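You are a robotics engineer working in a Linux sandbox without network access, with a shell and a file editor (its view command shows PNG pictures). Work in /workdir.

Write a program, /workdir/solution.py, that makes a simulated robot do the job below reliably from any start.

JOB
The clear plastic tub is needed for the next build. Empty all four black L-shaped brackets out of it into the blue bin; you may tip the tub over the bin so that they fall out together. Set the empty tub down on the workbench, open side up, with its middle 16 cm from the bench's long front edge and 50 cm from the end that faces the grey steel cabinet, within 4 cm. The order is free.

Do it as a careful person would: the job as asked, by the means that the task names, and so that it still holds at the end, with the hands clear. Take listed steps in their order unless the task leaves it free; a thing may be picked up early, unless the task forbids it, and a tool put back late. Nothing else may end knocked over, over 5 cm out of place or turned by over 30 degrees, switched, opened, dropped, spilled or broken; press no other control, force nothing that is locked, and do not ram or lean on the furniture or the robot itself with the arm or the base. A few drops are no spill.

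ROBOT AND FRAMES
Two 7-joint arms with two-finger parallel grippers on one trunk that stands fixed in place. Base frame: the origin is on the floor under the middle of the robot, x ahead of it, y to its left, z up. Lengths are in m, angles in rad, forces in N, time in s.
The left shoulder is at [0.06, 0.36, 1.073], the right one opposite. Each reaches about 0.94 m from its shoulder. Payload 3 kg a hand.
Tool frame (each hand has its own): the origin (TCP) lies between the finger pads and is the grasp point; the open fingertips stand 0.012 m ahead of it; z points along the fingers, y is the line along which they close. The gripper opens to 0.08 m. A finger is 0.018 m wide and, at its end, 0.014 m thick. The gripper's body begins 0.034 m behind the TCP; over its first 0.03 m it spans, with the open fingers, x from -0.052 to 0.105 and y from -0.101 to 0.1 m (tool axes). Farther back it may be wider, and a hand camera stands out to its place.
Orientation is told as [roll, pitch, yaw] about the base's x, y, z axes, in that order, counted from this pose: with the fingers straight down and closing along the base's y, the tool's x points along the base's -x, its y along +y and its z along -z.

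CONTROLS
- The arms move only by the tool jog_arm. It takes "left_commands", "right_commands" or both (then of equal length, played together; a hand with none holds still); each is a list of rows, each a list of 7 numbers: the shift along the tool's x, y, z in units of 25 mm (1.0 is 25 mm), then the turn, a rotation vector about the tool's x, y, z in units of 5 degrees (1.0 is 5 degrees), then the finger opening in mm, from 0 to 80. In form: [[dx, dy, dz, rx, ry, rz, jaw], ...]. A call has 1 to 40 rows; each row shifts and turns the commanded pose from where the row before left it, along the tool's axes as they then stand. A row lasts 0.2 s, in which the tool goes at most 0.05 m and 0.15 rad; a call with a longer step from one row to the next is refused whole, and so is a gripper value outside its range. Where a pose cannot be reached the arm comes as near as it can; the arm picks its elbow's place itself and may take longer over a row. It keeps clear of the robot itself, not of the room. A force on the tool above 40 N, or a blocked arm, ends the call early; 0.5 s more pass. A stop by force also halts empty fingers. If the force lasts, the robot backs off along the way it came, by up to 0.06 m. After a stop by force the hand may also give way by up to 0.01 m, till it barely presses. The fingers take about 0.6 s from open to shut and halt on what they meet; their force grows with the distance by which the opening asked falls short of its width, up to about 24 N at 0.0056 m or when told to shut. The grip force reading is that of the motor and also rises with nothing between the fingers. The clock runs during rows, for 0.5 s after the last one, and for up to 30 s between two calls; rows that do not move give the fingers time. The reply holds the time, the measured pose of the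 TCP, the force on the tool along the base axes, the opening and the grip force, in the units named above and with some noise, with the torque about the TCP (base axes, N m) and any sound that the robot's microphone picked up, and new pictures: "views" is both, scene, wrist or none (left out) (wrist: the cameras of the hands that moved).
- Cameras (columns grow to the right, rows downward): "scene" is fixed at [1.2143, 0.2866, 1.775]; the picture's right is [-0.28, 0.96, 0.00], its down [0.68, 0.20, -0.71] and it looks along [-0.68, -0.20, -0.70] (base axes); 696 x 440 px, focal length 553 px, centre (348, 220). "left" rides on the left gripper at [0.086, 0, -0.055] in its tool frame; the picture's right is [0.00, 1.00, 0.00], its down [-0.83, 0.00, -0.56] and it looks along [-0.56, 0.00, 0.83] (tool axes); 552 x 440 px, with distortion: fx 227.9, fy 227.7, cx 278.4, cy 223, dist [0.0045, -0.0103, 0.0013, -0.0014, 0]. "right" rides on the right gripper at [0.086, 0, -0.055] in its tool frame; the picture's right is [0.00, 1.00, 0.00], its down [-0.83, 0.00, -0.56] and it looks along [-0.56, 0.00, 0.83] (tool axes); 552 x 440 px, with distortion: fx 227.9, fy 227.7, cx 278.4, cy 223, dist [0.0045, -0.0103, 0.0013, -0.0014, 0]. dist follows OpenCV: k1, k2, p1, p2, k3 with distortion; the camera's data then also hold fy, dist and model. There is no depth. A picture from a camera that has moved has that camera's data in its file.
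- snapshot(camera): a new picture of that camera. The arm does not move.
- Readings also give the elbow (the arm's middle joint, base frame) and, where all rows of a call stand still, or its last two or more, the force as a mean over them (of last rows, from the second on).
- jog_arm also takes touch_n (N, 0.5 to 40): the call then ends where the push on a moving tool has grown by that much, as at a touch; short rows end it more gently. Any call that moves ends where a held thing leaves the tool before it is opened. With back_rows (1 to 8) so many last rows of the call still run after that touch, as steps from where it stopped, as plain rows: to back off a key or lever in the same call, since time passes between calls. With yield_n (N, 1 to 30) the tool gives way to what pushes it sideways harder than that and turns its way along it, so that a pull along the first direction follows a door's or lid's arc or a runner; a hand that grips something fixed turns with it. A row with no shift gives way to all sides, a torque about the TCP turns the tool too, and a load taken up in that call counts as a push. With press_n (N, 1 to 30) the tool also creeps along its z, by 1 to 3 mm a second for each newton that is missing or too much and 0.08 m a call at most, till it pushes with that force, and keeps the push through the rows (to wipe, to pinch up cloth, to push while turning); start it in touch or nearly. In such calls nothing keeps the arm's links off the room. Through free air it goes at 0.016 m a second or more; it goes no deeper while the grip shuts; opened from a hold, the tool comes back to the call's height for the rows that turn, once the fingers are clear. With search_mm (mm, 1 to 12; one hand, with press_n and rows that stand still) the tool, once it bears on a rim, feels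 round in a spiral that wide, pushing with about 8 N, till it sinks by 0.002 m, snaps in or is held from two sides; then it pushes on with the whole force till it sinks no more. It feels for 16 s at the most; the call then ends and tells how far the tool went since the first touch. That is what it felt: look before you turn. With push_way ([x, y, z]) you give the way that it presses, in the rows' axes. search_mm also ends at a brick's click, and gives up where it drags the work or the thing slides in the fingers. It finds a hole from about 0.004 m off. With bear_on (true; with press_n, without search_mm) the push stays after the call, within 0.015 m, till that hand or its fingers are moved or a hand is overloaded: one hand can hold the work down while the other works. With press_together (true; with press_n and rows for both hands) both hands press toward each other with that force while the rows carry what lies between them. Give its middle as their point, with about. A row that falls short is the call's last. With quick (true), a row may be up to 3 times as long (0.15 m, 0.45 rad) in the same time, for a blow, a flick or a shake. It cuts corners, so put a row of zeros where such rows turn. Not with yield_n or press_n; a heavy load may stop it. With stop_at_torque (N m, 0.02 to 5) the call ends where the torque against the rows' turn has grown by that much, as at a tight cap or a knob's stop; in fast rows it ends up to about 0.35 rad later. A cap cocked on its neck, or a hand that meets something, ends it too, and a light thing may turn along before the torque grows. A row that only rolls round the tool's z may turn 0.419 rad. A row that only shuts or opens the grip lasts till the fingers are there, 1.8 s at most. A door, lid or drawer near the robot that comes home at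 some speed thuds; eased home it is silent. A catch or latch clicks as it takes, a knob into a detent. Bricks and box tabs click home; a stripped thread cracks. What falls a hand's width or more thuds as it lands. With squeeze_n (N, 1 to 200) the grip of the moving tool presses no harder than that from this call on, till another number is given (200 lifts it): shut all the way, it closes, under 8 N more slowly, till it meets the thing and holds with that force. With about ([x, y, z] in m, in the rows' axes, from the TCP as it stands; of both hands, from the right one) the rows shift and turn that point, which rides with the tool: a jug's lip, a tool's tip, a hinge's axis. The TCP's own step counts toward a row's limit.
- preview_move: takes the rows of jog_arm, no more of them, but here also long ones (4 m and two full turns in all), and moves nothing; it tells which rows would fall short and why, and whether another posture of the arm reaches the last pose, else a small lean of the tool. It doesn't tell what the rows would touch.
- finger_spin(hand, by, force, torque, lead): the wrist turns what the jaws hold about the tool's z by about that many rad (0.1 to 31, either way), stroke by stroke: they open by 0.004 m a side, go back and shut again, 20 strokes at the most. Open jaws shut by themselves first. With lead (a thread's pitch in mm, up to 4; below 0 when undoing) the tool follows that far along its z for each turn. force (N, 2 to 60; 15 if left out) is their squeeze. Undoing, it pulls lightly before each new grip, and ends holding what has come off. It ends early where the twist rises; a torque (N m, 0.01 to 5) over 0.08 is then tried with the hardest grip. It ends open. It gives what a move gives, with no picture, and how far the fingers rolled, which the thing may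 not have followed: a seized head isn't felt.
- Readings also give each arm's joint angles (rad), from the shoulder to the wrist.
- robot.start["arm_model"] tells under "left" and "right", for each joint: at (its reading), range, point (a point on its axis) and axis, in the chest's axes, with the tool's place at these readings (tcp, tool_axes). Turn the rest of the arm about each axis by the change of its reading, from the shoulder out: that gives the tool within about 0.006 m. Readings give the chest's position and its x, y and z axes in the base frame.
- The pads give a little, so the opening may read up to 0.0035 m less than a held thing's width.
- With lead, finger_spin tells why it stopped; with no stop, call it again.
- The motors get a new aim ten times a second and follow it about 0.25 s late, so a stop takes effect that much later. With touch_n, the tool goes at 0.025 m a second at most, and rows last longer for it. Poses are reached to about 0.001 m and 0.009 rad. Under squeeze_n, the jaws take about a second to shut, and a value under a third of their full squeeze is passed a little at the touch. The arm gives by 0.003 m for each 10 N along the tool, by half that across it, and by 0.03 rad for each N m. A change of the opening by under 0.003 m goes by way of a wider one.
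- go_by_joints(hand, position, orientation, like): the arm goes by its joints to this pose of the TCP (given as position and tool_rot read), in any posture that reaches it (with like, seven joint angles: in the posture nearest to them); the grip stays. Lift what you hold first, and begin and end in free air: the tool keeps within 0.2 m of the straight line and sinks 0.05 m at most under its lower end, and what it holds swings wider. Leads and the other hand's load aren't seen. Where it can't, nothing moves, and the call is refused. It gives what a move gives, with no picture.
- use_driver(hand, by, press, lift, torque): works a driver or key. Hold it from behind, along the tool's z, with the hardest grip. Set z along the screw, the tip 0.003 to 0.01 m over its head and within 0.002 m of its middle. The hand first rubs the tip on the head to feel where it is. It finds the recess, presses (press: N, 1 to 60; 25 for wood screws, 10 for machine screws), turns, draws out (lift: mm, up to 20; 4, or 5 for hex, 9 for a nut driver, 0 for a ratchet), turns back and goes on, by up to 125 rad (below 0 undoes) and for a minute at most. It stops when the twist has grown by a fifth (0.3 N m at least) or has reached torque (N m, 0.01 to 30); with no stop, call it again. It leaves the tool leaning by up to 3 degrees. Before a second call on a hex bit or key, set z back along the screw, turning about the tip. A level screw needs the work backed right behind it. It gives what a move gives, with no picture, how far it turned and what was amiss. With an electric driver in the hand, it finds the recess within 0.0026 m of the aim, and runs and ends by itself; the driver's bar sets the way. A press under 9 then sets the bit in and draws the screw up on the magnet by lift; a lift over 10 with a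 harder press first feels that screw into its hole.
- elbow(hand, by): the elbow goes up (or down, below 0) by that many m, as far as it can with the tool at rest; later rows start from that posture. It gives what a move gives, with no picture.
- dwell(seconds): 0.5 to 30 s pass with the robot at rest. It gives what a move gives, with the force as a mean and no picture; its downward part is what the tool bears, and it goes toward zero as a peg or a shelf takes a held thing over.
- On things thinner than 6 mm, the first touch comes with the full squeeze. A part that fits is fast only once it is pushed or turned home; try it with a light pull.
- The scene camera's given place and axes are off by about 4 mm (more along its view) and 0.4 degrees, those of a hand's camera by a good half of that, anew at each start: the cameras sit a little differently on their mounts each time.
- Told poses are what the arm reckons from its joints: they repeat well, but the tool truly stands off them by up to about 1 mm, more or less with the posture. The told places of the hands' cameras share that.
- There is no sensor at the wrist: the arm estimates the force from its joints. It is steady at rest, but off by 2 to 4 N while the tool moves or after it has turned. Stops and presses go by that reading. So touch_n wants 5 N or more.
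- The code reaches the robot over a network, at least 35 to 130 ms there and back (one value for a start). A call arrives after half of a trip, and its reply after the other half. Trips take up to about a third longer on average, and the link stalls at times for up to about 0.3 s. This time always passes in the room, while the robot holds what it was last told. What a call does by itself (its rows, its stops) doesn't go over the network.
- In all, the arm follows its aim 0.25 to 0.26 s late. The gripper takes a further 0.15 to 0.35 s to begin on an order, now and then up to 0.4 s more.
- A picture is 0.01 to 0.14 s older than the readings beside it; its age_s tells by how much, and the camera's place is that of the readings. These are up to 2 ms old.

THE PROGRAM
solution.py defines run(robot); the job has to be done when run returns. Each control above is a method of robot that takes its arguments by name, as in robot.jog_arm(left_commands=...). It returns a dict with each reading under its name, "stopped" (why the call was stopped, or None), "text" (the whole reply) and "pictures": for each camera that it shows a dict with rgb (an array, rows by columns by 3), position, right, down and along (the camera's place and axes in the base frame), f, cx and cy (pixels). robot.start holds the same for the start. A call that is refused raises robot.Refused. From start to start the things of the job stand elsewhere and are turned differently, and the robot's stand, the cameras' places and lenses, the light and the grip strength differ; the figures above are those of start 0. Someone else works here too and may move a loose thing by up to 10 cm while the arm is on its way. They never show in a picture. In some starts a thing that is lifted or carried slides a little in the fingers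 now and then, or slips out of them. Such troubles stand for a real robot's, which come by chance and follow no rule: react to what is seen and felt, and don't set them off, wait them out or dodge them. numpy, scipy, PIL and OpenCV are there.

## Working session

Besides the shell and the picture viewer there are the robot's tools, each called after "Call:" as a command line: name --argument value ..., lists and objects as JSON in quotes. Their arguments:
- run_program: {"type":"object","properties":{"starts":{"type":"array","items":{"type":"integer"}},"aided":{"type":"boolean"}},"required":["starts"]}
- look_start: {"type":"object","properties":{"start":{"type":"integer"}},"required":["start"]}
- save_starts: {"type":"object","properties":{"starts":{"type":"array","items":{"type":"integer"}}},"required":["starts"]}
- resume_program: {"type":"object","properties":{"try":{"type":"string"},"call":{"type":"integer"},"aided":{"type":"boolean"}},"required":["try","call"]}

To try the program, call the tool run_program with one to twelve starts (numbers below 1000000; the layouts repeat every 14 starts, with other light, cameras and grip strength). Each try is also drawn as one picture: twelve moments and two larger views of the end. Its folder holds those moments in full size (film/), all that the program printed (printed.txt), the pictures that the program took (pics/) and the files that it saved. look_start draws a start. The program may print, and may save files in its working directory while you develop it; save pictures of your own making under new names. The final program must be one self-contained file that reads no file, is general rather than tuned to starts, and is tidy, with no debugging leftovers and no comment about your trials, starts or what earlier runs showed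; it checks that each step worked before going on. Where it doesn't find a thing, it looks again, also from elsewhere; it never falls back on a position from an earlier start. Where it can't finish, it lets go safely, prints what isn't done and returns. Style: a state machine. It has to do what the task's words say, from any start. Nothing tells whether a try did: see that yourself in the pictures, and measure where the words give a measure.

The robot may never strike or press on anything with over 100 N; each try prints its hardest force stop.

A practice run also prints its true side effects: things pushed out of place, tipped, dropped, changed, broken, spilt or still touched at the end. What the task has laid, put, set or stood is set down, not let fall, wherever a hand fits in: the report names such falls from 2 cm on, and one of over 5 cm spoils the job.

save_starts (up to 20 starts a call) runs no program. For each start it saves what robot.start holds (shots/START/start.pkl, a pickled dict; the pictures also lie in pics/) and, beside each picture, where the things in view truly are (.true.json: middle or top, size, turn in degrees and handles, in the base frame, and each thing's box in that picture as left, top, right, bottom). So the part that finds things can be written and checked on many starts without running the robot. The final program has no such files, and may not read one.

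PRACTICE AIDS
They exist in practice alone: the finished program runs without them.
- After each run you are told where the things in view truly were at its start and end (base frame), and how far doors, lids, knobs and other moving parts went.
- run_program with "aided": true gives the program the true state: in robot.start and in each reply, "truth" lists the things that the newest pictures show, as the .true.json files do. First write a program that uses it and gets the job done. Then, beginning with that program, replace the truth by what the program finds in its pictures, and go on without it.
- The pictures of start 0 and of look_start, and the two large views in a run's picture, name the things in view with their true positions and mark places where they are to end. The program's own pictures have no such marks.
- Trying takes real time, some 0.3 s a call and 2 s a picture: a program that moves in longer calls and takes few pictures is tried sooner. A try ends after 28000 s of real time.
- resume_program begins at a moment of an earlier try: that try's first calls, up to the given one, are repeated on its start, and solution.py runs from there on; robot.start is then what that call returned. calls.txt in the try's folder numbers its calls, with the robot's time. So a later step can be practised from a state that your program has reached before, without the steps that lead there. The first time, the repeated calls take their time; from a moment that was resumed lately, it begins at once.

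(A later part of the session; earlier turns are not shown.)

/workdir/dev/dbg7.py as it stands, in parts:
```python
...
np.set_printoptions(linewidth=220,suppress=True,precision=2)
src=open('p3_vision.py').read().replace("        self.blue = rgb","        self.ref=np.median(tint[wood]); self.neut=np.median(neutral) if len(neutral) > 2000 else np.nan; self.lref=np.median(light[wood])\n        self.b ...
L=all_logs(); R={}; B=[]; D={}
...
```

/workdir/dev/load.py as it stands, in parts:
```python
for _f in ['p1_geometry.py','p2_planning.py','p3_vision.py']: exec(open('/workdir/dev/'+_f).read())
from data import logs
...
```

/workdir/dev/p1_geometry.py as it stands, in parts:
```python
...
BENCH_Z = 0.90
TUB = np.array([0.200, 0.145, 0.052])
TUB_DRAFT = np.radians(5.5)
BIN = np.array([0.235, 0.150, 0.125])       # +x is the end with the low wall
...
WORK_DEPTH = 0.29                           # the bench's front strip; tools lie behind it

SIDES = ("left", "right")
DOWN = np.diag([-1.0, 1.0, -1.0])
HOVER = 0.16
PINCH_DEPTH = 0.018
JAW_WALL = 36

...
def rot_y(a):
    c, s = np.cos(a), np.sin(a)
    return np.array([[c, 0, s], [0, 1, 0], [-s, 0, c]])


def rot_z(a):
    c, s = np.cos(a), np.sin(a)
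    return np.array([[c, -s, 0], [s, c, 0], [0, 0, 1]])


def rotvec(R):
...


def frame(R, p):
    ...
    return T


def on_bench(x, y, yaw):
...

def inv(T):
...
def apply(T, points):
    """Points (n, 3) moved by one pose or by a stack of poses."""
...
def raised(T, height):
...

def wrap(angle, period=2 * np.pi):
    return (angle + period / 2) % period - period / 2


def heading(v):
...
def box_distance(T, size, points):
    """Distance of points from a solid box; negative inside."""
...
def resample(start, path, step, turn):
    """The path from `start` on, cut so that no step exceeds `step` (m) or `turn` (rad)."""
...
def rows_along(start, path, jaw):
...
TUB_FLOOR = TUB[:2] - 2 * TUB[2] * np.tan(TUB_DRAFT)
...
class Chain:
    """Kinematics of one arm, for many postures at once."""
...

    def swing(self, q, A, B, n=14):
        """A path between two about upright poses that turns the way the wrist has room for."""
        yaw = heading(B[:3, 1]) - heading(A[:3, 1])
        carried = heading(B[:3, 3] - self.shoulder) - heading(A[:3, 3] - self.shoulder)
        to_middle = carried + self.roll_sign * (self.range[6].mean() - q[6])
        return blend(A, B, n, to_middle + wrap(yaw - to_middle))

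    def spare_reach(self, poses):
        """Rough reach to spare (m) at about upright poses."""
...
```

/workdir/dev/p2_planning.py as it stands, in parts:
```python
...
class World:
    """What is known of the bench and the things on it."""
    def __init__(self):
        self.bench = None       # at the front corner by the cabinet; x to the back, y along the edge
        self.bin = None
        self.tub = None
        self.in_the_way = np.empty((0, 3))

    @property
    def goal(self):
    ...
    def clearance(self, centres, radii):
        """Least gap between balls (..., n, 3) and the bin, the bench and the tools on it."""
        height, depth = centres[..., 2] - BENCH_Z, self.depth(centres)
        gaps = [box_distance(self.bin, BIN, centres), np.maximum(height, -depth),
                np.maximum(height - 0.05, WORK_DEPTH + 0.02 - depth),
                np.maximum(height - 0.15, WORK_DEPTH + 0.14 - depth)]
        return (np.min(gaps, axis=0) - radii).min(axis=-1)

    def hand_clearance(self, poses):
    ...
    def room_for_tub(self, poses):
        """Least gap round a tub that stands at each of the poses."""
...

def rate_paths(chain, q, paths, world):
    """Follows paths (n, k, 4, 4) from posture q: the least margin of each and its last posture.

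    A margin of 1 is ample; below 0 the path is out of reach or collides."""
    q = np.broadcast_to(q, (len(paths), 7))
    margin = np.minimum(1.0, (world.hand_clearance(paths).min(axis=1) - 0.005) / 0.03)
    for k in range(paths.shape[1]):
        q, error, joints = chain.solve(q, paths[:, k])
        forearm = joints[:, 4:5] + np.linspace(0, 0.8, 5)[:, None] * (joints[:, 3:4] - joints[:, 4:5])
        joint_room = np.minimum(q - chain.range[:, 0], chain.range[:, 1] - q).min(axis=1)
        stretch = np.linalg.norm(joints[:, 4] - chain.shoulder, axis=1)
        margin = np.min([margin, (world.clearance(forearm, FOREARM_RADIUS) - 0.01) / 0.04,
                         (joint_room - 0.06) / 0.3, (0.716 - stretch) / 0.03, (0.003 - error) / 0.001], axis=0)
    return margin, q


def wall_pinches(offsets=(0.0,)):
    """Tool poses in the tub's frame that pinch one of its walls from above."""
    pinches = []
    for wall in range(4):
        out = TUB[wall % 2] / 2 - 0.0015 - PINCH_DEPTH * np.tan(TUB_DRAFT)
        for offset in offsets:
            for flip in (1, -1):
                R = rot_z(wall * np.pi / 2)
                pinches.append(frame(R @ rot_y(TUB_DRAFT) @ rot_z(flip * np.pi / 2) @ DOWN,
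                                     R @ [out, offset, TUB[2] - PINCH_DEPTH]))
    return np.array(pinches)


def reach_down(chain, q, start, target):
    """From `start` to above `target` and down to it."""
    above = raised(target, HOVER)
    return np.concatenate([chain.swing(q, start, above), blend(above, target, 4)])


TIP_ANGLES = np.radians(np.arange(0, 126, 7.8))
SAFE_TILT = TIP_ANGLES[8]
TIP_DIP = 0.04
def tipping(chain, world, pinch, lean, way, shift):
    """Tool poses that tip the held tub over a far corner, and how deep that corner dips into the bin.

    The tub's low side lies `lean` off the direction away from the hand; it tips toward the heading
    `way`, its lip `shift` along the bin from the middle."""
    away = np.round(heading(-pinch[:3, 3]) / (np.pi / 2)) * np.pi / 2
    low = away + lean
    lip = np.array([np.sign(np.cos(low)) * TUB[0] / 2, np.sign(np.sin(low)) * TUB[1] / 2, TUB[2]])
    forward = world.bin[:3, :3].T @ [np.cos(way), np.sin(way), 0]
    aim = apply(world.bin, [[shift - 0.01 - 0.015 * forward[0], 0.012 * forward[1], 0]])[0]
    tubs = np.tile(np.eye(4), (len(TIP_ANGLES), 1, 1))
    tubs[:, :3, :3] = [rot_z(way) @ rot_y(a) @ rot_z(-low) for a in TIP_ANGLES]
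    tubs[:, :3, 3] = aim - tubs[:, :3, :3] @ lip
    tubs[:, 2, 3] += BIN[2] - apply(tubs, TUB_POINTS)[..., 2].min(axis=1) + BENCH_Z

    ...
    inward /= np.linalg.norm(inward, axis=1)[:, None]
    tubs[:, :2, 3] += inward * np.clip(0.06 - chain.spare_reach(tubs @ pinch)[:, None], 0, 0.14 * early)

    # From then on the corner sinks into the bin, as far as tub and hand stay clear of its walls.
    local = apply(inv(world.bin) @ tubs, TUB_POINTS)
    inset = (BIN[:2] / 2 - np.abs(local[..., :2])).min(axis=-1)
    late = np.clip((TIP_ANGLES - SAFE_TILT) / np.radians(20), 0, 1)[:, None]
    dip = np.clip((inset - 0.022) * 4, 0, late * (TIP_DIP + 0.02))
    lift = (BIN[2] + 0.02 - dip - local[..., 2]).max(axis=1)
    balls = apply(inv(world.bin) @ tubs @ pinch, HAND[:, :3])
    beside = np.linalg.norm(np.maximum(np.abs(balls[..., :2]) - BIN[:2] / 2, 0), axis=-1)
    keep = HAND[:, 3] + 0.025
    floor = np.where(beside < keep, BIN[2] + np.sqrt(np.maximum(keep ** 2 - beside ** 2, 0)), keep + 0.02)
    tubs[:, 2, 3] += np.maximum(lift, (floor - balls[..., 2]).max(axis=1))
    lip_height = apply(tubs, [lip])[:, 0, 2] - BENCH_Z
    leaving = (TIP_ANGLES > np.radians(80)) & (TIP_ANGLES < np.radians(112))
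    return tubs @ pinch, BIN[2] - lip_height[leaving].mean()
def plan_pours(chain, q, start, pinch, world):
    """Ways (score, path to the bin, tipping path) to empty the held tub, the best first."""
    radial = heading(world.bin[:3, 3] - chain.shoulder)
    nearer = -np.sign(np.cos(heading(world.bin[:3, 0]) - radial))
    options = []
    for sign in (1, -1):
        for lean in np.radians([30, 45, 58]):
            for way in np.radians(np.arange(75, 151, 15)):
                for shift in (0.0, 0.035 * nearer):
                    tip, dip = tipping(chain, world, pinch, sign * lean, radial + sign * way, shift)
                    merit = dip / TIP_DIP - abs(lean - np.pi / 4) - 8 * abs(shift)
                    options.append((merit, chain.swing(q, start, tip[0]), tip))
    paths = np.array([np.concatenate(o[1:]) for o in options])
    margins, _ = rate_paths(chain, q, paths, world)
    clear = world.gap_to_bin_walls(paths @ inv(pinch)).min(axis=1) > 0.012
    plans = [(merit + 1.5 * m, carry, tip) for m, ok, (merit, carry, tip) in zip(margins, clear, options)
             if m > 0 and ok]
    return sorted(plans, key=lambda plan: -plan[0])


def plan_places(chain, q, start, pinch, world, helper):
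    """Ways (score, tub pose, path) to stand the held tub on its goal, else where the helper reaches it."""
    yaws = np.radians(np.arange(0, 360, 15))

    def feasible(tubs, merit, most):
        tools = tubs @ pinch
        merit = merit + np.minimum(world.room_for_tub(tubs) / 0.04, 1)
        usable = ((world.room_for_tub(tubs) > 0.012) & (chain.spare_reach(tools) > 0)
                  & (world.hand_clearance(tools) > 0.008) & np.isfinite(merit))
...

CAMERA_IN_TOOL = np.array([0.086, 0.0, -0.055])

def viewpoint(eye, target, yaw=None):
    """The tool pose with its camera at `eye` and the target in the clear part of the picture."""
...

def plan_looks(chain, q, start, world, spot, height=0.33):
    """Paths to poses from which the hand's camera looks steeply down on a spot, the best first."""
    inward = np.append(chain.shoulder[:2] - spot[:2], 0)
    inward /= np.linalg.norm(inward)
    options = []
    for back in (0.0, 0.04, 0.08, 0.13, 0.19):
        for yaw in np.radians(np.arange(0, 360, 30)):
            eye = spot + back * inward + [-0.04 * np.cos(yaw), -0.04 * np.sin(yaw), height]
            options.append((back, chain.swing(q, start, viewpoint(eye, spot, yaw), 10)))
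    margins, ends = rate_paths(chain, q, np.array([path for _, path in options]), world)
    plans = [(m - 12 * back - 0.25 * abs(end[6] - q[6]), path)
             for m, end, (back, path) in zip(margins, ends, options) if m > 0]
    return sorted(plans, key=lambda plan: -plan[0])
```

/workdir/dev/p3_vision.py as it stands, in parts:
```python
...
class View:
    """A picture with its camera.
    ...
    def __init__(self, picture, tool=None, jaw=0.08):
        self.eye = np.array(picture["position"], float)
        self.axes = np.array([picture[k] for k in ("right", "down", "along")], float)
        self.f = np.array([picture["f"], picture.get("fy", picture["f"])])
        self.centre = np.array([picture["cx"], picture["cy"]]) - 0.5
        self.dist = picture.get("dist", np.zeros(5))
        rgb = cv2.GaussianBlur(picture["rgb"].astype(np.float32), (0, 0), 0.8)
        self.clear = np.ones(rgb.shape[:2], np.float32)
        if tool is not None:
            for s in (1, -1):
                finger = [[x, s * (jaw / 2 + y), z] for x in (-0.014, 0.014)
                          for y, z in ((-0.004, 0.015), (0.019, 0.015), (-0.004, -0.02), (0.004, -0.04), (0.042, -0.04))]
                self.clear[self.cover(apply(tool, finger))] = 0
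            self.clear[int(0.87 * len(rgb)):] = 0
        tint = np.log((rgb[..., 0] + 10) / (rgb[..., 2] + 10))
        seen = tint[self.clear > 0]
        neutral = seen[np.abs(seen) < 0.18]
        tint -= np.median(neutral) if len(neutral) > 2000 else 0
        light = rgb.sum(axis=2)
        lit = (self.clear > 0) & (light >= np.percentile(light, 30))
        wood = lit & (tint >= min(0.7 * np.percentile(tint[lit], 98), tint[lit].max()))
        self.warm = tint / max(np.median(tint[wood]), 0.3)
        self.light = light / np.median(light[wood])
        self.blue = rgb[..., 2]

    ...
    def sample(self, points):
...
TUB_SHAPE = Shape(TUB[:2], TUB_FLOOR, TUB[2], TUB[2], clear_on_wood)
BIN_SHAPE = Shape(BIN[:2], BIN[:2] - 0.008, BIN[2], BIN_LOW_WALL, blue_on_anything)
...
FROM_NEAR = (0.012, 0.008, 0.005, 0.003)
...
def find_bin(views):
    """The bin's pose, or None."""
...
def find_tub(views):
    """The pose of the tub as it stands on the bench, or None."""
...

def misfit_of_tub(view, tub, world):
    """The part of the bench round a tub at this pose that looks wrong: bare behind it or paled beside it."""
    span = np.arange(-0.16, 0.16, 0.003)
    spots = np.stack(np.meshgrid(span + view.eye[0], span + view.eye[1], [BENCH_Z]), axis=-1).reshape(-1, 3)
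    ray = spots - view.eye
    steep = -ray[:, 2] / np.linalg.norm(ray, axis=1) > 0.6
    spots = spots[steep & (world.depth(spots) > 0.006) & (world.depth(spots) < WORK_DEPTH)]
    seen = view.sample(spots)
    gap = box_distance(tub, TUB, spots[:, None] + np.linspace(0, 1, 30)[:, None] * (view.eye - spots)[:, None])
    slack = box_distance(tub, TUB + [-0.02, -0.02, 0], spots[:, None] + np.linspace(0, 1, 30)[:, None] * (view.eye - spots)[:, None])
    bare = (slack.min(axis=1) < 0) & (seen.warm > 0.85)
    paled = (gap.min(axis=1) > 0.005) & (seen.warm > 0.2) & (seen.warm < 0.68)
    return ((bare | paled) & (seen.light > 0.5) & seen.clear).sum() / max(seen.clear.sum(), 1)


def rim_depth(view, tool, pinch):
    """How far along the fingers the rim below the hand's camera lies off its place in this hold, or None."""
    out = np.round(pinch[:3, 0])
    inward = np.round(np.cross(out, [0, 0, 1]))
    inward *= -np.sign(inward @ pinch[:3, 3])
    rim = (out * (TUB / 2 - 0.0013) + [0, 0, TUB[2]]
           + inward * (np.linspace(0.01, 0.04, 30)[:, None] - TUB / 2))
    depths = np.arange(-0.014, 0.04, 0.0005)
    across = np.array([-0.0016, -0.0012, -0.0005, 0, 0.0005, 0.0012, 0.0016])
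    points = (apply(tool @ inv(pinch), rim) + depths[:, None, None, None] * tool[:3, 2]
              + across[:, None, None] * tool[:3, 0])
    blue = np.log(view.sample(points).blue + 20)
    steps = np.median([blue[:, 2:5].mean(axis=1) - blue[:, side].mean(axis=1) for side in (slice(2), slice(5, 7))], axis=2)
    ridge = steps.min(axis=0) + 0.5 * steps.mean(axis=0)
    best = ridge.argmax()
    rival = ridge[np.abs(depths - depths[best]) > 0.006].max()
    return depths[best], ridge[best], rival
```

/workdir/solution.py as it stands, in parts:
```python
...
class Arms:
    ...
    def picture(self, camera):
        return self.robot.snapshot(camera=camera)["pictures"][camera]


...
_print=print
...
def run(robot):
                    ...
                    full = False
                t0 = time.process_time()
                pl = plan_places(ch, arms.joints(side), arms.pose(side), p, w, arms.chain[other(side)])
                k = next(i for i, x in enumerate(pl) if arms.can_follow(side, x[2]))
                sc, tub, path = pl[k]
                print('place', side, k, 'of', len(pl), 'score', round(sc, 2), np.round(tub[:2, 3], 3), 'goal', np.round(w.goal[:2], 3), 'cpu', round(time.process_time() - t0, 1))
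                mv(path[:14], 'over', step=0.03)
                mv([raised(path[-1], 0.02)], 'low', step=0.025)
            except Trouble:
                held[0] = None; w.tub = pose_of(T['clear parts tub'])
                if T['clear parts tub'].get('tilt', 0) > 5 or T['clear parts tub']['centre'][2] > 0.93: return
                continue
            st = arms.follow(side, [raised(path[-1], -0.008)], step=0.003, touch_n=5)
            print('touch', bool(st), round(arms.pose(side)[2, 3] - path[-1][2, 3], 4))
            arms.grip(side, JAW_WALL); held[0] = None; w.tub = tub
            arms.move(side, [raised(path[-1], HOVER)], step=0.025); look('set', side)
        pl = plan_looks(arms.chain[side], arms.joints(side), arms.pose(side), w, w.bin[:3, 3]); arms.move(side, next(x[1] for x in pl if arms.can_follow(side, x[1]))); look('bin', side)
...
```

```bash
cd /workdir/dev; cp p2_planning.py old_p2.py; cp p1_geometry.py old_p1.py; python3 - <<'E'
import re
s=open('p1_geometry.py').read()
s=s.replace('PINCH_DEPTH = 0.018\nJAW_WALL = 36','PINCH_DEPTH = 0.023\nJAW_WALL = 28                               # mm')
open('p1_geometry.py','w').write(s)

s=open('p2_planning.py').read()
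s=s.replace('''        self.tub = None
        self.in_the_way = np.empty((0, 3))
''','''        self.tub = None
        self.in_tub = np.empty((0, 3))          # points of what lies in the tub
        self.in_the_way = np.empty((0, 3))      # points of dark things on the bench
''')
s=s.replace('''        height, depth = centres[..., 2] - BENCH_Z, self.depth(centres)
        gaps = [box_distance(self.bin, BIN, centres), np.maximum(height, -depth),
                np.maximum(height - 0.05, WORK_DEPTH + 0.02 - depth),
                np.maximum(height - 0.15, WORK_DEPTH + 0.14 - depth)]
        return (np.min(gaps, axis=0) - radii).min(axis=-1)
''','''        height = centres[..., 2] - BENCH_Z
        if self.bin is None:
            return (height - 0.15 - radii).min(axis=-1)
        depth = self.depth(centres)
        gaps = [box_distance(self.bin, BIN, centres), np.maximum(height, -depth),
                np.maximum(height - 0.05, WORK_DEPTH + 0.02 - depth),
                np.maximum(height - 0.15, WORK_DEPTH + 0.14 - depth)]
        return (np.min(gaps, axis=0) - radii).min(axis=-1)
''')
a=s.index('def wall_pinches'); b=s.index('def reach_down')
s=s[:a]+'''def wall_pinches():
    """Tool poses in the tub's frame that pinch a wall from above, the camera over the next corner."""
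    pinches = []
    for wall in range(4):
        out = TUB[wall % 2] / 2 - 0.0015 - PINCH_DEPTH * np.tan(TUB_DRAFT)
        along = (TUB[1 - wall % 2] - TUB[1]) / 2
        for flip in (1, -1):
            R = rot_z(wall * np.pi / 2)
            pinches.append(frame(R @ rot_y(TUB_DRAFT) @ rot_z(flip * np.pi / 2) @ DOWN,
                                 R @ [out, -flip * along, TUB[2] - PINCH_DEPTH]))
    return np.array(pinches)


'''+s[b:]
s=s.replace('''    away = np.round(heading(-pinch[:3, 3]) / (np.pi / 2)) * np.pi / 2
''','''    away = np.round(heading(pinch[:3, 2]) / (np.pi / 2)) * np.pi / 2
''')
s=s.replace("lift = (BIN[2] + 0.02 - dip - local[..., 2]).max(axis=1)","lift = (BIN[2] + 0.02 + 0.015 * early - dip - local[..., 2]).max(axis=1)")
a=s.index('def plan_places'); b=s.index('CAMERA_IN_TOOL')
s=s[:a]+'''YAWS = np.radians(np.arange(0, 360, 15))


def plan_places(chain, q, start, pinch, world, tubs, merit, most):
    """Ways (score, path) to stand the held tub at one of the poses `tubs`, the best first."""
    tools = tubs @ pinch
    room, reach, clear = world.room_for_tub(tubs), chain.spare_reach(tools), world.hand_clearance(tools)
    merit = merit + np.minimum(room / 0.04, 1) + np.minimum(reach / 0.05, 1) + np.minimum(clear / 0.03, 1)
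    usable = (room > 0.012) & (reach > 0) & (clear > 0.008) & np.isfinite(merit)
    best = [i for i in np.argsort(-merit) if usable[i]][:most]
    if not best:
        return []
    paths = np.array([reach_down(chain, q, start, tools[i]) for i in best])
    margins, ends = rate_paths(chain, q, paths, world)
    return ranked((merit[i] + m - 0.1 * abs(end[6] - q[6]), path)
                  for i, m, end, path in zip(best, margins, ends, paths) if m > 0)


def plan_goal(chain, q, start, pinch, world):
    """Ways to stand the held tub on its goal, or a little off it where it must be."""
    plans = []
    for miss in (0.0, 0.012, 0.024):
        spots = [world.goal[:2] + miss * rot_z(a)[:2, 0] for a in (YAWS[::3] if miss else [0])]
        tubs = np.array([on_bench(*spot, yaw) for spot in spots for yaw in YAWS])
        plans = plans or plan_places(chain, q, start, pinch, world, tubs, -50 * miss, 60)
    return plans


def plan_relay(chain, q, start, pinch, world, helper):
    """Ways to stand the held tub where the other arm takes it with ease."""
    middle = (inv(world.bench) @ world.bin)[1, 3]
    spots = apply(world.bench, [[x, middle + y, 0] for x in np.arange(0.07, 0.21, 0.015)
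                                for y in np.arange(-0.3, 0.301, 0.015)])
    tubs = np.array([on_bench(x, y, yaw) for x, y, _ in spots for yaw in YAWS])
    tubs = tubs[chain.spare_reach(tubs @ pinch) > 0]
    tubs = tubs[world.room_for_tub(tubs) > 0.012]
    takes = tubs[:, None] @ wall_pinches()
    ease = np.minimum(helper.spare_reach(takes) / 0.05, (world.hand_clearance(takes) - 0.005) / 0.03).max(axis=1)
    return plan_places(chain, q, start, pinch, world, tubs, np.where(ease > 0.2, 2 * np.minimum(ease, 1), -np.inf), 150)


'''+s[b:]
s=s.replace('''def rate_paths(''','''def ranked(plans):
    """Plans (score, ...), the best first."""
    return sorted(plans, key=lambda plan: -plan[0])


def rate_paths(''')
s=s.replace('''    plans = [(merit + 1.5 * m, carry, tip) for m, ok, (merit, carry, tip) in zip(margins, clear, options)
             if m > 0 and ok]
    return sorted(plans, key=lambda plan: -plan[0])
''','''    return ranked((merit + 1.5 * m, path) for m, ok, (merit, _, _), path in zip(margins, clear, options, paths)
                  if m > 0 and ok)
''')
s=s.replace('''"""Ways (score, path to the bin, tipping path) to empty the held tub, the best first."""''','''"""Ways (score, path) to carry the held tub to the bin and tip it out, the best first."""''')
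s=s.replace('''    plans = [(m - 12 * back - 0.25 * abs(end[6] - q[6]), path)
             for m, end, (back, path) in zip(margins, ends, options) if m > 0]
    return sorted(plans, key=lambda plan: -plan[0])
''','''    return ranked((m - 12 * back - 0.25 * abs(end[6] - q[6]), path)
                  for m, end, (back, path) in zip(margins, ends, options) if m > 0)
''')
s=s.replace('def plan_looks(chain, q, start, world, spot, height=0.33):\n    """Paths to poses','def plan_looks(chain, q, start, world, spot, height):\n    """Ways (score, path) to poses')
open('p2_planning.py','w').write(s)

s=open('p3_vision.py').read()
s=s.replace("max(np.median(tint[wood]), 0.3)","max(np.median(tint[wood]), 0.45)")
a=s.index('def misfit_of_tub'); b=s.index('def rim_depth')
s=s[:a]+'''def follow_tub(view, last):
    """The tub's pose if it stands close to where it was last seen, else None."""
    fit = TUB_SHAPE.fit(last, [view], FROM_NEAR)
    return fit.pose if fit.support >= 12 and fit.share > 0.6 and apart(fit.pose, last) < 0.02 else None


def tub_stands_at(view, tub, world):
    """Whether a close view suits this pose: the wood is pale behind the tub and nowhere else."""
    span = np.arange(-0.16, 0.16, 0.003)
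    spots = np.stack(np.meshgrid(span + view.eye[0], span + view.eye[1], [BENCH_Z]), axis=-1).reshape(-1, 3)
    rays = view.eye - spots
    depth = world.depth(spots)
    useful = (rays[:, 2] > 0.6 * np.linalg.norm(rays, axis=1)) & (depth > 0.006) & (depth < WORK_DEPTH)
    spots, rays = spots[useful], rays[useful]
    passing = spots[:, None] + np.linspace(0, TUB[2], 14)[:, None] * (rays / rays[:, 2:])[:, None]
    behind = box_distance(tub, TUB - [0.02, 0.02, 0], passing).min(axis=1) <= 0
    beside = box_distance(tub, TUB, passing).min(axis=1) > 0.005
    seen = view.sample(spots)
    wrong = behind & (seen.warm > 0.85) | beside & (seen.warm > 0.2) & (seen.warm < 0.68)
    return (wrong & (seen.light > 0.5) & seen.clear).sum() <= 0.03 * seen.clear.sum()


def dark_things(view, grid, cell, where=True):
    """The points of each black patch that shows on a grid."""
    seen = view.sample(grid)
    dark = ndimage.binary_opening((seen.light < 0.33) & (seen.warm > -0.9) & seen.clear & where)
    labels, count = ndimage.label(ndimage.binary_closing(dark))
    patches = [grid[labels == k + 1] for k in range(count)]
    return [patch for patch in patches if len(patch) * cell ** 2 > 1.5e-4]


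def floor_grid(box, size, cell=0.002):
    x, y = (np.arange(-s / 2, s / 2, cell) for s in size)
    return apply(box, np.stack(np.meshgrid(x, y, [0.005], indexing="ij"), axis=-1)[:, :, 0])


def parts_in_tub(view, tub, world):
    grid = floor_grid(tub, TUB_FLOOR - 0.008)
    return np.vstack([np.empty((0, 3)), *dark_things(view, grid, 0.002, world.depth(grid) > 0.005)])


def parts_show_in_bin(view, bin_pose):
    seen = view.sample(floor_grid(bin_pose, BIN[:2] - 0.03))
    black = seen.clear & (seen.blue < 0.55 * np.percentile(seen.blue[seen.clear], 60))
    return ndimage.binary_opening(black).sum() * 0.002 ** 2 > 8e-4


'''+s[b:]
open('p3_vision.py','w').write(s)

s=open('p1_geometry.py').read()
s=s.replace('''def wrap(''','''def apart(A, B):
    """How far the end of a box moves between two poses, about."""
    return np.linalg.norm(A[:3, 3] - B[:3, 3]) + 0.1 * np.linalg.norm(rotvec(A[:3, :3].T @ B[:3, :3]))


def wrap(''')
open('p1_geometry.py','w').write(s)
E
cat > p4_machine.py <<'E'


# ---------------------------------------------------------------- the robot

class Trouble(Exception):
    """A step did not go as planned."""


class Arm:
    """One arm's controls in terms of tool poses. `readings` is shared by both arms."""

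    def __init__(self, robot, side, readings):
        self.robot, self.side, self.readings = robot, side, readings
        self.chain = Chain(robot.start, side)
        self.jaw = 80
        outward = 1 if side == "left" else -1
        self.rest = viewpoint(np.array([0.46, 0.56 * outward, 1.42]), [0.66, 0.26 * outward, BENCH_Z])

    @property
    def pose(self):
        R = Rotation.from_euler("xyz", self.readings[self.side + "_tool_rot"]).as_matrix()
        return frame(R @ DOWN, self.readings[self.side + "_position"])

    @property
    def joints(self):
        return np.array(self.readings[self.side + "_joint angles"], float)

    @property
    def width(self):
        return self.readings[self.side + "_grip_width"]

    @property
    def holds(self):
        return self.jaw == 0 and self.width > 0.0012

    @property
    def state(self):
        """What the planners start from."""
        return self.chain, self.joints, self.pose

    def jog(self, rows, **options):
        self.readings.update(self.robot.jog_arm(**{self.side + "_commands": rows}, **options))
        return self.readings["stopped"]

    def can_follow(self, path):
        rows = rows_along(self.pose, path, self.jaw)
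        try:
            return "fall short" not in self.robot.preview_move(**{self.side + "_commands": rows})["text"]
        except self.robot.Refused:
            return False

    def choose(self, plans):
        """The best of the plans (score, path, ...) that the robot itself finds in reach, or None."""
        return next((plan for plan in plans[:12] if self.can_follow(plan[1])), None)

    def follow(self, path, step=0.03, turn=0.12, **options):
        """Moves along the path; returns why it was stopped, or None."""
        poses = resample(self.pose, path, step, turn)
        for i in range(0, len(poses), 40):
            stopped = self.jog(rows_along(self.pose, poses[i:i + 40], self.jaw), **options)
            if stopped:
                return stopped
        return None

    def move(self, path, **options):
        """Moves along the path and makes sure that its end was reached, with the load if there is one."""
        held = self.holds
        stopped = self.follow(path, **options)
        if held and not self.holds:
            raise Trouble(f"the {self.side} hand lost its hold")
        if stopped or apart(self.pose, path[-1]) > 0.015:
            raise Trouble(f"the {self.side} hand did not arrive: {stopped or 'out of reach'}")

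    def feel_down(self, target, touch_n):
        """Goes slowly to the target or till it touches; returns how far above the target it ends."""
        self.follow([target], step=0.004, touch_n=touch_n)
        return self.pose[2, 3] - target[2, 3]

    def rise_to(self, height):
        if self.pose[2, 3] < height - 0.005:
            self.move([raised(self.pose, height - self.pose[2, 3])], step=0.025)

    def park(self):
        if apart(self.pose, self.rest) > 0.03:
            self.move(self.chain.swing(self.joints, self.pose, self.rest, 8), step=0.035)

    def grip(self, jaw):
        self.jaw = jaw
        self.jog([[0, 0, 0, 0, 0, 0, jaw]] * 2)

    def view(self):
        return View(self.robot.snapshot(camera=self.side)["pictures"][self.side], self.pose, self.width)
E
cat > p5_job.py <<'E'


# ---------------------------------------------------------------- the job

class Job:
    """A state machine: each state is a method that does one step, checks it and returns the next."""

    MAX_STEPS, MAX_TROUBLES = 90, 8
    CLEAR_HEIGHT = BENCH_Z + TUB[2] - PINCH_DEPTH + HOVER

    def __init__(self, robot):
        self.robot, self.world = robot, World()
        readings = dict(robot.start)
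        self.left, self.right = (Arm(robot, side, readings) for side in ("left", "right"))
        self.arm, self.helper = self.left, self.right
        self.pinch = None           # the working hand's pose in the tub's frame
        self.bad_grasps = []
        self.way_back = []          # tool poses that lead from a tipped tub to an upright one
        self.bin_seen = None        # the bin as the helper's camera saw it before the grasp
        self.loaded = True
        self.tolerance = 0.02
        self.troubles = 0
        self.done = False

    def run(self):
        state = self.find_bench
        for _ in range(self.MAX_STEPS):
            try:
                state = state()
            except (Trouble, self.robot.Refused) as trouble:
                print("Trouble:", trouble)
                self.troubles += 1
                state = self.recover if self.troubles <= self.MAX_TROUBLES else None
            if state is None:
                break
        if self.done:
            print("Done: the brackets are in the bin and the empty tub stands at its place.")
        else:
            self.give_up()

    # ------------------------------------------------------------ helpers

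    def work_with(self, arm):
        """Makes this arm the working one and takes the other out of its way."""
        self.arm, self.helper = (arm, self.left if arm is self.right else self.right)
        self.helper.park()

    def arms_by_distance(self, spot):
        return sorted((self.left, self.right), key=lambda arm: np.linalg.norm(arm.chain.shoulder - spot))

    def look_at(self, spot, height=0.40):
        """A view from above the spot, or None where neither hand gets there."""
        spot = np.array([*spot[:2], BENCH_Z])
        for arm in self.arms_by_distance(spot):
            self.work_with(arm)
            plan = arm.choose(plan_looks(*arm.state, self.world, spot, height))
            if plan:
                arm.move(plan[1], step=0.035)
                return arm.view()
        return None

    def note_tub(self, view, tub):
        self.world.tub = tub
        self.world.in_tub = parts_in_tub(view, tub, self.world)
        self.loaded = len(self.world.in_tub) > 0

    def tub_in_place(self):
        tub = self.world.tub
        return tub is not None and np.linalg.norm(tub[:3, 3] - self.world.goal) < self.tolerance

    def watch_bin(self):
        """The bin's pose to the helper's camera, or None if it is not about where it was."""
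        fit = BIN_SHAPE.fit(self.world.bin, [self.helper.view()], FROM_NEAR)
        return fit.pose if fit.share > 0.45 and apart(fit.pose, self.world.bin) < 0.028 else None

    def turn_upright(self):
        if self.way_back:
            here = np.argmin([apart(self.arm.pose, T) for T in self.way_back])
            self.arm.move(self.way_back[here:], turn=0.14)
            self.way_back = []

    def lower_and_release(self, target):
        """Stands the held tub on the bench by feel, lets go and rises."""
        arm = self.arm
        arm.move([raised(target, 0.035)], step=0.025)
        for touch_n in (5, 7):
            above = arm.feel_down(raised(target, -0.008), touch_n) - 0.008
            if above < 0.004:
                break
        if not arm.holds or above > 0.028:
            raise Trouble("the tub did not come to stand on the bench")
        arm.grip(JAW_WALL)
        self.world.tub = target @ inv(self.pinch)
        arm.rise_to(self.CLEAR_HEIGHT)

    def leave_safely(self):
        """Gets the working hand empty and clear of the bench; a held tub goes back where it stood."""
        arm = self.arm
        if arm.holds:
            self.turn_upright()
            arm.rise_to(self.CLEAR_HEIGHT)
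            path = reach_down(*arm.state, self.world.tub @ self.pinch)
            arm.move(path[:SWING])
            self.lower_and_release(path[-1])
        else:
            self.way_back = []
            if arm.jaw < JAW_WALL:
                arm.grip(JAW_WALL)
            arm.rise_to(self.CLEAR_HEIGHT + 0.06)

    def give_up(self):
        for step in (self.leave_safely, self.arm.park, self.helper.park):
            try:
                step()
            except (Trouble, self.robot.Refused) as trouble:
                print("Trouble:", trouble)
        if self.loaded:
            print("Not done: the tub is not emptied into the bin.")
        if not self.tub_in_place():
            print("Not done: the tub does not stand at its place.")
        if not self.loaded and self.tub_in_place():
            print("Not done: it is not certain that all brackets are in the bin.")

    # ------------------------------------------------------------ states

    def find_bench(self):
        for spot in ((0.66, -0.62), (0.72, -0.48), (0.58, -0.76), (0.66, -0.30)):
            view = self.look_at(spot)
            self.world.bench = view and find_bench(view)
            if self.world.bench is not None:
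                return self.survey
        raise Trouble("the bench's corner was not found")

    def survey(self):
        world = self.world
        spots = [T[:3, 3] for T in (world.tub, world.bin) if T is not None]
        spots += [(world.goal[0], y) for y in (0.17, -0.17, 0.42, -0.42, 0.0)]
        views, world.tub, bin_pose = [], None, None
        for spot in spots:
            view = self.look_at(spot)
            if view is None:
                continue
            views.append(view)
            if bin_pose is None:
                bin_pose = find_bin(views + [self.helper.view()])
            if world.tub is None and (tub := find_tub([view])) is not None:
                self.note_tub(view, tub)
            if world.tub is not None and bin_pose is not None:
                world.bin = bin_pose
                return self.decide
        raise Trouble(f"the {'bin' if bin_pose is None else 'tub'} was not found")

    def decide(self):
        return self.reach if self.loaded or not self.tub_in_place() else self.inspect

    def reach(self):
        """Picks the hand and the wall that suit what is to come, and looks from above that wall."""
        world = self.world
        options = []
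        for arm in self.arms_by_distance(world.tub[:3, 3]):
            options += [(score, path, pinch, arm) for score, path, pinch in
                        plan_grasps(*arm.state, world, self.loaded, self.bad_grasps)]
            if any(score > LEADS_ON / 2 for score, *_ in options):
                break
        for arm in dict.fromkeys(option[3] for option in ranked(options)):
            self.work_with(arm)
            plan = arm.choose([option for option in ranked(options) if option[3] is arm])
            if plan:
                break
        else:
            raise Trouble("no hand reaches the tub")
        _, path, self.pinch, _ = plan
        if self.loaded:
            self.bin_seen = self.watch_bin()
        arm.jaw = JAW_WALL
        arm.move(path[:SWING], step=0.035)
        tub = follow_tub(arm.view(), world.tub)
        if tub is None:
            self.bad_grasps.append(path[-1])
            raise Trouble("the tub is not where it was")
        world.tub = tub
        return self.take

    def take(self):
        arm, world = self.arm, self.world
        grasp = world.tub @ self.pinch
        self.bad_grasps.append(grasp)
        arm.move([raised(grasp, PINCH_DEPTH + 0.027)], step=0.025)
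        if not tub_stands_at(arm.view(), world.tub, world):
            raise Trouble("the tub has moved")
        short = arm.feel_down(grasp, 6)
        if short > 0.003:
            short = arm.feel_down(grasp, 6)
        if short > PINCH_DEPTH - 0.008 or not tub_stands_at(arm.view(), world.tub, world):
            raise Trouble("the fingers did not get round the tub's wall")
        arm.grip(0)
        if not 0.0012 < arm.width < 0.007:
            arm.grip(JAW_WALL)
            raise Trouble("the fingers did not close on the tub's wall")
        self.bad_grasps.pop()
        self.pinch = inv(world.tub) @ raised(grasp, short)
        arm.rise_to(self.CLEAR_HEIGHT + short)
        return self.pour if self.loaded else self.put_down

    def pour(self):
        arm = self.arm
        plan = arm.choose(plan_pours(*arm.state, self.pinch, self.world))
        if not plan:
            return self.put_down
        carry, tip = plan[1][:SWING], plan[1][SWING:]
        arm.move(carry)
        self.way_back = list(tip[::-1])
        arm.move(tip[:SAFE_STEP + 1], turn=0.07)
        seen = self.watch_bin()
        if seen is None or self.bin_seen is None or apart(seen, self.bin_seen) > 0.008:
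            return self.find_bin_again
        arm.move(tip[SAFE_STEP + 1:], turn=0.035)
        self.turn_upright()
        self.loaded = False
        return self.put_down

    def find_bin_again(self):
        self.turn_upright()
        self.arm.rise_to(self.CLEAR_HEIGHT + 0.06)
        scene = View(self.robot.snapshot(camera="scene")["pictures"]["scene"])
        bin_pose = find_bin([self.helper.view(), self.arm.view(), scene])
        if bin_pose is None:
            raise Trouble("the bin is not where it was")
        self.world.bin = bin_pose
        self.bin_seen = self.watch_bin()
        return self.pour

    def put_down(self):
        """Stands the tub on its goal or, where that will not do, within the other hand's reach."""
        arm, world = self.arm, self.world
        to_goal = None if self.loaded else arm.choose(plan_goal(*arm.state, self.pinch, world))
        plan = to_goal or arm.choose(plan_relay(*arm.state, self.pinch, world, self.helper.chain))
        if not plan:
            self.bad_grasps.append(world.tub @ self.pinch)
            raise Trouble("there is no room for the tub with this hold")
        arm.move(plan[1][:SWING])
        self.lower_and_release(plan[1][-1])
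        if to_goal:
            self.tolerance = max(0.02, np.linalg.norm(world.tub[:3, 3] - world.goal) + 0.007)
        view = arm.view()
        tub = follow_tub(view, world.tub)
        if tub is None:
            return self.survey
        self.note_tub(view, tub)
        return self.decide

    def inspect(self):
        world = self.world
        view = self.look_at(world.bin[:3, 3])
        if view is None or not parts_show_in_bin(view, world.bin):
            raise Trouble("no brackets show in the bin")
        view = self.look_at(world.tub[:3, 3])
        tub = view and follow_tub(view, world.tub)
        if tub is None:
            return self.survey
        self.note_tub(view, tub)
        return self.finish if not self.loaded and self.tub_in_place() else self.reach

    def finish(self):
        self.arm.park()
        self.helper.park()
        self.done = True
        return None

    def recover(self):
        self.leave_safely()
        return self.find_bench if self.world.bench is None else self.survey


def run(robot):
    Job(robot).run()
E
python3 - <<'E'
s=open('/workdir/dev/p2_planning.py').read()
s=s.replace('SAFE_TILT = TIP_ANGLES[8]','SAFE_STEP = 8\nSAFE_TILT = TIP_ANGLES[SAFE_STEP]')
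s=s.replace('CAMERA_IN_TOOL = np','''LEADS_ON = 20


def plan_grasps(chain, q, start, world, loaded, bad_grasps):
    """Ways (score, path, pinch) to take the tub; those from which the job goes on score LEADS_ON more."""
    pinches = wall_pinches()
    paths = np.array([reach_down(chain, q, start, world.tub @ pinch) for pinch in pinches])
    plans = []
    for pinch, path, margin, end in zip(pinches, paths, *rate_paths(chain, q, paths, world)):
        if margin <= 0:
            continue
        onward = (plan_pours if loaded else plan_goal)(chain, end, path[SWING - 1], pinch, world)
        under_fingers = (np.abs(apply(inv(path[-1]), world.in_tub)[:, :2]) < [0.009, 0.024]).all(axis=1).any()
        failures = sum(apart(path[-1], bad) < 0.02 for bad in bad_grasps)
        plans.append((1.5 * margin - 0.1 * abs(end[6] - q[6]) - 1.5 * under_fingers - 3 * failures
                      + (LEADS_ON + onward[0][0] if onward else 0), path, pinch))
    return plans


CAMERA_IN_TOOL = np''')
open('/workdir/dev/p2_planning.py','w').write(s)
s=open('/workdir/dev/p1_geometry.py').read()
s=s.replace('SIDES = ("left", "right")\n','').replace('def swing(self, q, A, B, n=14)','def swing(self, q, A, B, n=SWING)').replace('HOVER = 0.16\n','HOVER = 0.16\nSWING = 14                                  # poses on the way to a place above the bench\n')
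open('/workdir/dev/p1_geometry.py','w').write(s)
E
cat > spy.py <<'E'


# ======== dev logging only ========
import pickle, time
_out = open('notes.txt', 'w'); _print = print
def print(*a): _print(*[str(x).replace('np.float64', '') for x in a], file=_out, flush=True)
class Spy:
    def __init__(s, robot): s.r = robot; s.start = robot.start; s.Refused = robot.Refused; s.T = {}; s.log = []; s.tag = ''; s.job = None; s.upd(robot.start); s.last = {}
    def upd(s, r):
        for t in r.get('truth', []) or []: s.T[t['name']] = t
    def preview_move(s, **k): return s.r.preview_move(**k)
    def jog_arm(s, **k):
        r = s.r.jog_arm(**k); j = s.job
        heard = [l for l in r['text'].split('\n') if 'heard' in l]
        if (r['stopped'] and 'touch_n' not in k) or (heard and s.tag != 'pour'): print('  !! STOP', s.tag, r['stopped'], heard, 't', r['time'], 'w', r[j.arm.side + '_grip_width'], r[j.arm.side + '_position'])
        return r
    def snapshot(s, camera):
        r = s.r.snapshot(camera=camera); s.upd(r); j = s.job
        fresh = [t['name'] for t in r.get('truth', []) or []]
        s.log.append(dict(tag=s.tag, cam=camera, pic=r['pictures'][camera], truth=dict(s.T), fresh=fresh, time=j.left.readings['time'], pinch=j.pinch, holds=j.arm.holds, side=j.arm.side,
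                          est=dict(tub=j.world.tub, bin=j.world.bin, bench=j.world.bench), pose={a.side: a.pose for a in (j.left, j.right)}, width={a.side: a.width for a in (j.left, j.right)}))
        if 'clear parts tub' in fresh and j.arm.holds:
            t = s.T['clear parts tub']; E = j.arm.pose @ inv(j.pinch); c = apply(E, [[0, 0, 0.026]])[0]
            print('  held', s.tag, 'off(tool,mm)', np.round(j.arm.pose[:3, :3].T @ (np.array(t['centre']) - c) * 1000), 'tilt', t.get('tilt'), 'exp', round(np.degrees(np.arccos(min(1, E[2, 2])))))
        return r
    def errs(s):
        w = s.job.world; o = []
        for n, T, d in (('clear parts tub', w.tub, 0), ('parts bin', w.bin, 90)):
            if T is not None and n in s.T and not (d == 0 and s.job.arm.holds):
                t = s.T[n]; o.append(f"{n[-3:]} {np.round((T[:2, 3] - t['centre'][:2]) * 1000)} {np.degrees(wrap(heading(T[:3, 0]) - np.radians(t['yaw'] - d), np.pi)):.0f}")
        if w.bench is not None and s.tag == 'find_bench' and 'workbench front strip' in s.T: o.append(f"goal {np.round((w.goal[:2] - s.T['workbench front strip']['top'][:2] - [.02, -.34]) * 1000)}")
        return ' '.join(o)
def run(robot):
    spy = Spy(robot); job = Job(spy); spy.job = job
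    def wrapped(name):
        f = getattr(job, name)
        def g():
            spy.tag = name; t0 = time.process_time()
            try: return f()
            finally: print(name, job.arm.side[0], 't', job.left.readings['time'], 'cpu', round(time.process_time() - t0, 1), 'loaded' * job.loaded, spy.errs(), *([np.round(job.pinch[:3, 3], 3), job.arm.width] if name == 'take' else []))
        setattr(job, name, g)
    for n in STATES: wrapped(n)
    try: job.run()
    finally:
        pickle.dump(spy.log, open('log.pkl', 'wb'))
        print('END', job.done, 'troubles', job.troubles, 't', job.left.readings['time'])
STATES = 'find_bench survey reach take pour find_bin_again put_down inspect finish recover give_up'.split()
E
cat > build.sh <<'E'
cd /workdir/dev; cat p1_geometry.py p2_planning.py p3_vision.py p4_machine.py p5_job.py "$@" > ../solution.py; python3 -c "import ast;ast.parse(open('/workdir/solution.py').read())"; python3 -m pyflakes ../solution.py 2>/dev/null | head; wc -l ../solution.py
E
sh build.sh spy.py; python3 - <<'E'
exec(open('/workdir/dev/p1_geometry.py').read()); exec(open('/workdir/dev/p2_planning.py').read())
for p in wall_pinches(): print(np.round(p[:3,3],3), np.round(p[:3,0],2), np.round(p[:3,2],2))
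E
```

```text
1149 ../solution.py
[0.096 0.    0.029] [-0. -1.  0.] [-0.1  0.  -1. ]
[0.096 0.    0.029] [-0.  1.  0.] [-0.1  0.  -1. ]
[0.028 0.069 0.029] [ 1. -0.  0.] [-0.  -0.1 -1. ]
[-0.028  0.069  0.029] [-1.  0.  0.] [-0.  -0.1 -1. ]
[-0.096  0.     0.029] [0. 1. 0.] [ 0.1 -0.  -1. ]
[-0.096  0.     0.029] [-0. -1.  0.] [ 0.1 -0.  -1. ]
[-0.028 -0.069  0.029] [-1.  0.  0.] [ 0.   0.1 -1. ]
[ 0.027 -0.069  0.029] [ 1. -0.  0.] [ 0.   0.1 -1. ]
```

```bash
cd /workdir/dev; wc -l p?_*.py spy.py
```

```text
  194 p1_geometry.py
  241 p2_planning.py
  299 p3_vision.py
   92 p4_machine.py
  276 p5_job.py
   47 spy.py
 1149 total
```

Call:
run_program --starts '[22,23,24]' --aided true

```text
start 22: the program ran to its end; ended at 116 s after 56 calls; force stops 0; side effects: none; picture: runs/009_start22/film.png
truly, at the start (base frame, m): short camera bracket middle [0.719, 0.304, 0.917], turned -148.0 degrees; parts bin middle [0.696, -0.007, 0.962], turned 119.0 degrees; long camera bracket middle [0.651, 0.262, 0.917], turned -148.0 degrees; tiny camera bracket middle [0.678, 0.218, 0.917], turned -148.0 degrees; medium camera bracket middle [0.746, 0.26, 0.917], turned -148.0 degrees; clear parts tub middle [0.698, 0.262, 0.926], turned -148.0 degrees; workbench front strip top [0.69, 0.07, 0.9], turned -90.0 degrees
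truly, at the end (base frame, m): parts bin middle [0.696, -0.007, 0.962], turned 119.0 degrees; long camera bracket middle [0.718, -0.035, 0.917], turned 36.0 degrees; tiny camera bracket middle [0.763, 0.016, 0.916], turned -153.0 degrees; medium camera bracket middle [0.726, 0.058, 0.917], turned 120.0 degrees; clear parts tub middle [0.714, -0.267, 0.926], turned -75.0 degrees; workbench front strip top [0.69, 0.07, 0.9], turned -90.0 degrees
truly, parts that move: bench scale tare button slides from 0 (shut) to 2 (open) mm: -0 at the start, -0 to -0 on the way, -0 at the end; hot air switch turns from 0 (shut) to 24 (open) degrees: -0 at the start, -0 to -0 on the way, -0 at the end; throttle dial turns from 0 (shut) to 270 (open) degrees: 0 at the start, 0 to 0 on the way, 0 at the end; shrink sleeve slides from -12 (shut) to 76 (open) mm: -0 at the start, -0 to -0 on the way, -0 at the end; near jig screw turns from 0 (shut) to 612 (open) degrees: 0 at the start, 0 to 0 on the way, 0 at the end

start 23: the program ran to its end; ended at 111 s after 56 calls; force stops 0; side effects: none; picture: runs/009_start23/film.png
truly, at the start (base frame, m): short camera bracket middle [0.825, 0.246, 0.917], turned 86.0 degrees; parts bin middle [0.824, -0.029, 0.962], turned -7.0 degrees; long camera bracket middle [0.831, 0.326, 0.917], turned 86.0 degrees; tiny camera bracket middle [0.779, 0.33, 0.917], turned 86.0 degrees; medium camera bracket middle [0.773, 0.25, 0.917], turned 86.0 degrees; clear parts tub middle [0.803, 0.288, 0.926], turned 86.0 degrees; workbench front strip top [0.74, 0.07, 0.9], turned -90.0 degrees
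truly, at the end (base frame, m): short camera bracket middle [0.823, 0.03, 0.917], turned 7.0 degrees; parts bin middle [0.824, -0.029, 0.962], turned -6.0 degrees; long camera bracket middle [0.766, -0.081, 0.917], turned 88.0 degrees; tiny camera bracket middle [0.848, 0.002, 0.916], turned 43.0 degrees; medium camera bracket middle [0.876, 0.05, 0.929], turned -6.0 degrees; clear parts tub middle [0.76, -0.27, 0.926], turned 180.0 degrees; workbench front strip top [0.74, 0.07, 0.9], turned -90.0 degrees
truly, parts that move: bench scale tare button slides from 0 (shut) to 2 (open) mm: -0 at the start, -0 to -0 on the way, -0 at the end; shrink sleeve slides from -12 (shut) to 76 (open) mm: -0 at the start, -0 to -0 on the way, -0 at the end

start 24: the program ran to its end; ended at 160 s after 84 calls; force stops 0; side effects: none; picture: runs/009_start24/film.png
truly, at the start (base frame, m): short camera bracket middle [0.624, 0.292, 0.917], turned 38.0 degrees; parts bin middle [0.649, 0.014, 0.962], turned -78.0 degrees; long camera bracket middle [0.687, 0.341, 0.917], turned 38.0 degrees; tiny camera bracket middle [0.655, 0.382, 0.917], turned 38.0 degrees; medium camera bracket middle [0.592, 0.333, 0.917], turned 38.0 degrees; clear parts tub middle [0.64, 0.336, 0.926], turned 38.0 degrees; workbench front strip top [0.69, 0.07, 0.9], turned -90.0 degrees
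truly, at the end (base frame, m): short camera bracket middle [0.667, 0.015, 0.913], turned 22.0 degrees; parts bin middle [0.649, 0.015, 0.962], turned -78.0 degrees; long camera bracket middle [0.71, 0.028, 0.934], turned 92.0 degrees; tiny camera bracket middle [0.669, 0.06, 0.919], turned -38.0 degrees; medium camera bracket middle [0.626, 0.05, 0.916], turned 101.0 degrees; clear parts tub middle [0.706, -0.268, 0.926], turned 0.0 degrees; workbench front strip top [0.69, 0.07, 0.9], turned -90.0 degrees
truly, parts that move: bench scale tare button slides from 0 (shut) to 2 (open) mm: -0 at the start, -0 to -0 on the way, -0 at the end; outer jig screw turns from 0 (shut) to 612 (open) degrees: 0 at the start, 0 to 0 on the way, 0 at the end; shrink sleeve slides from -12 (shut) to 76 (open) mm: -0 at the start, -0 to -0 on the way, -0 at the end
```

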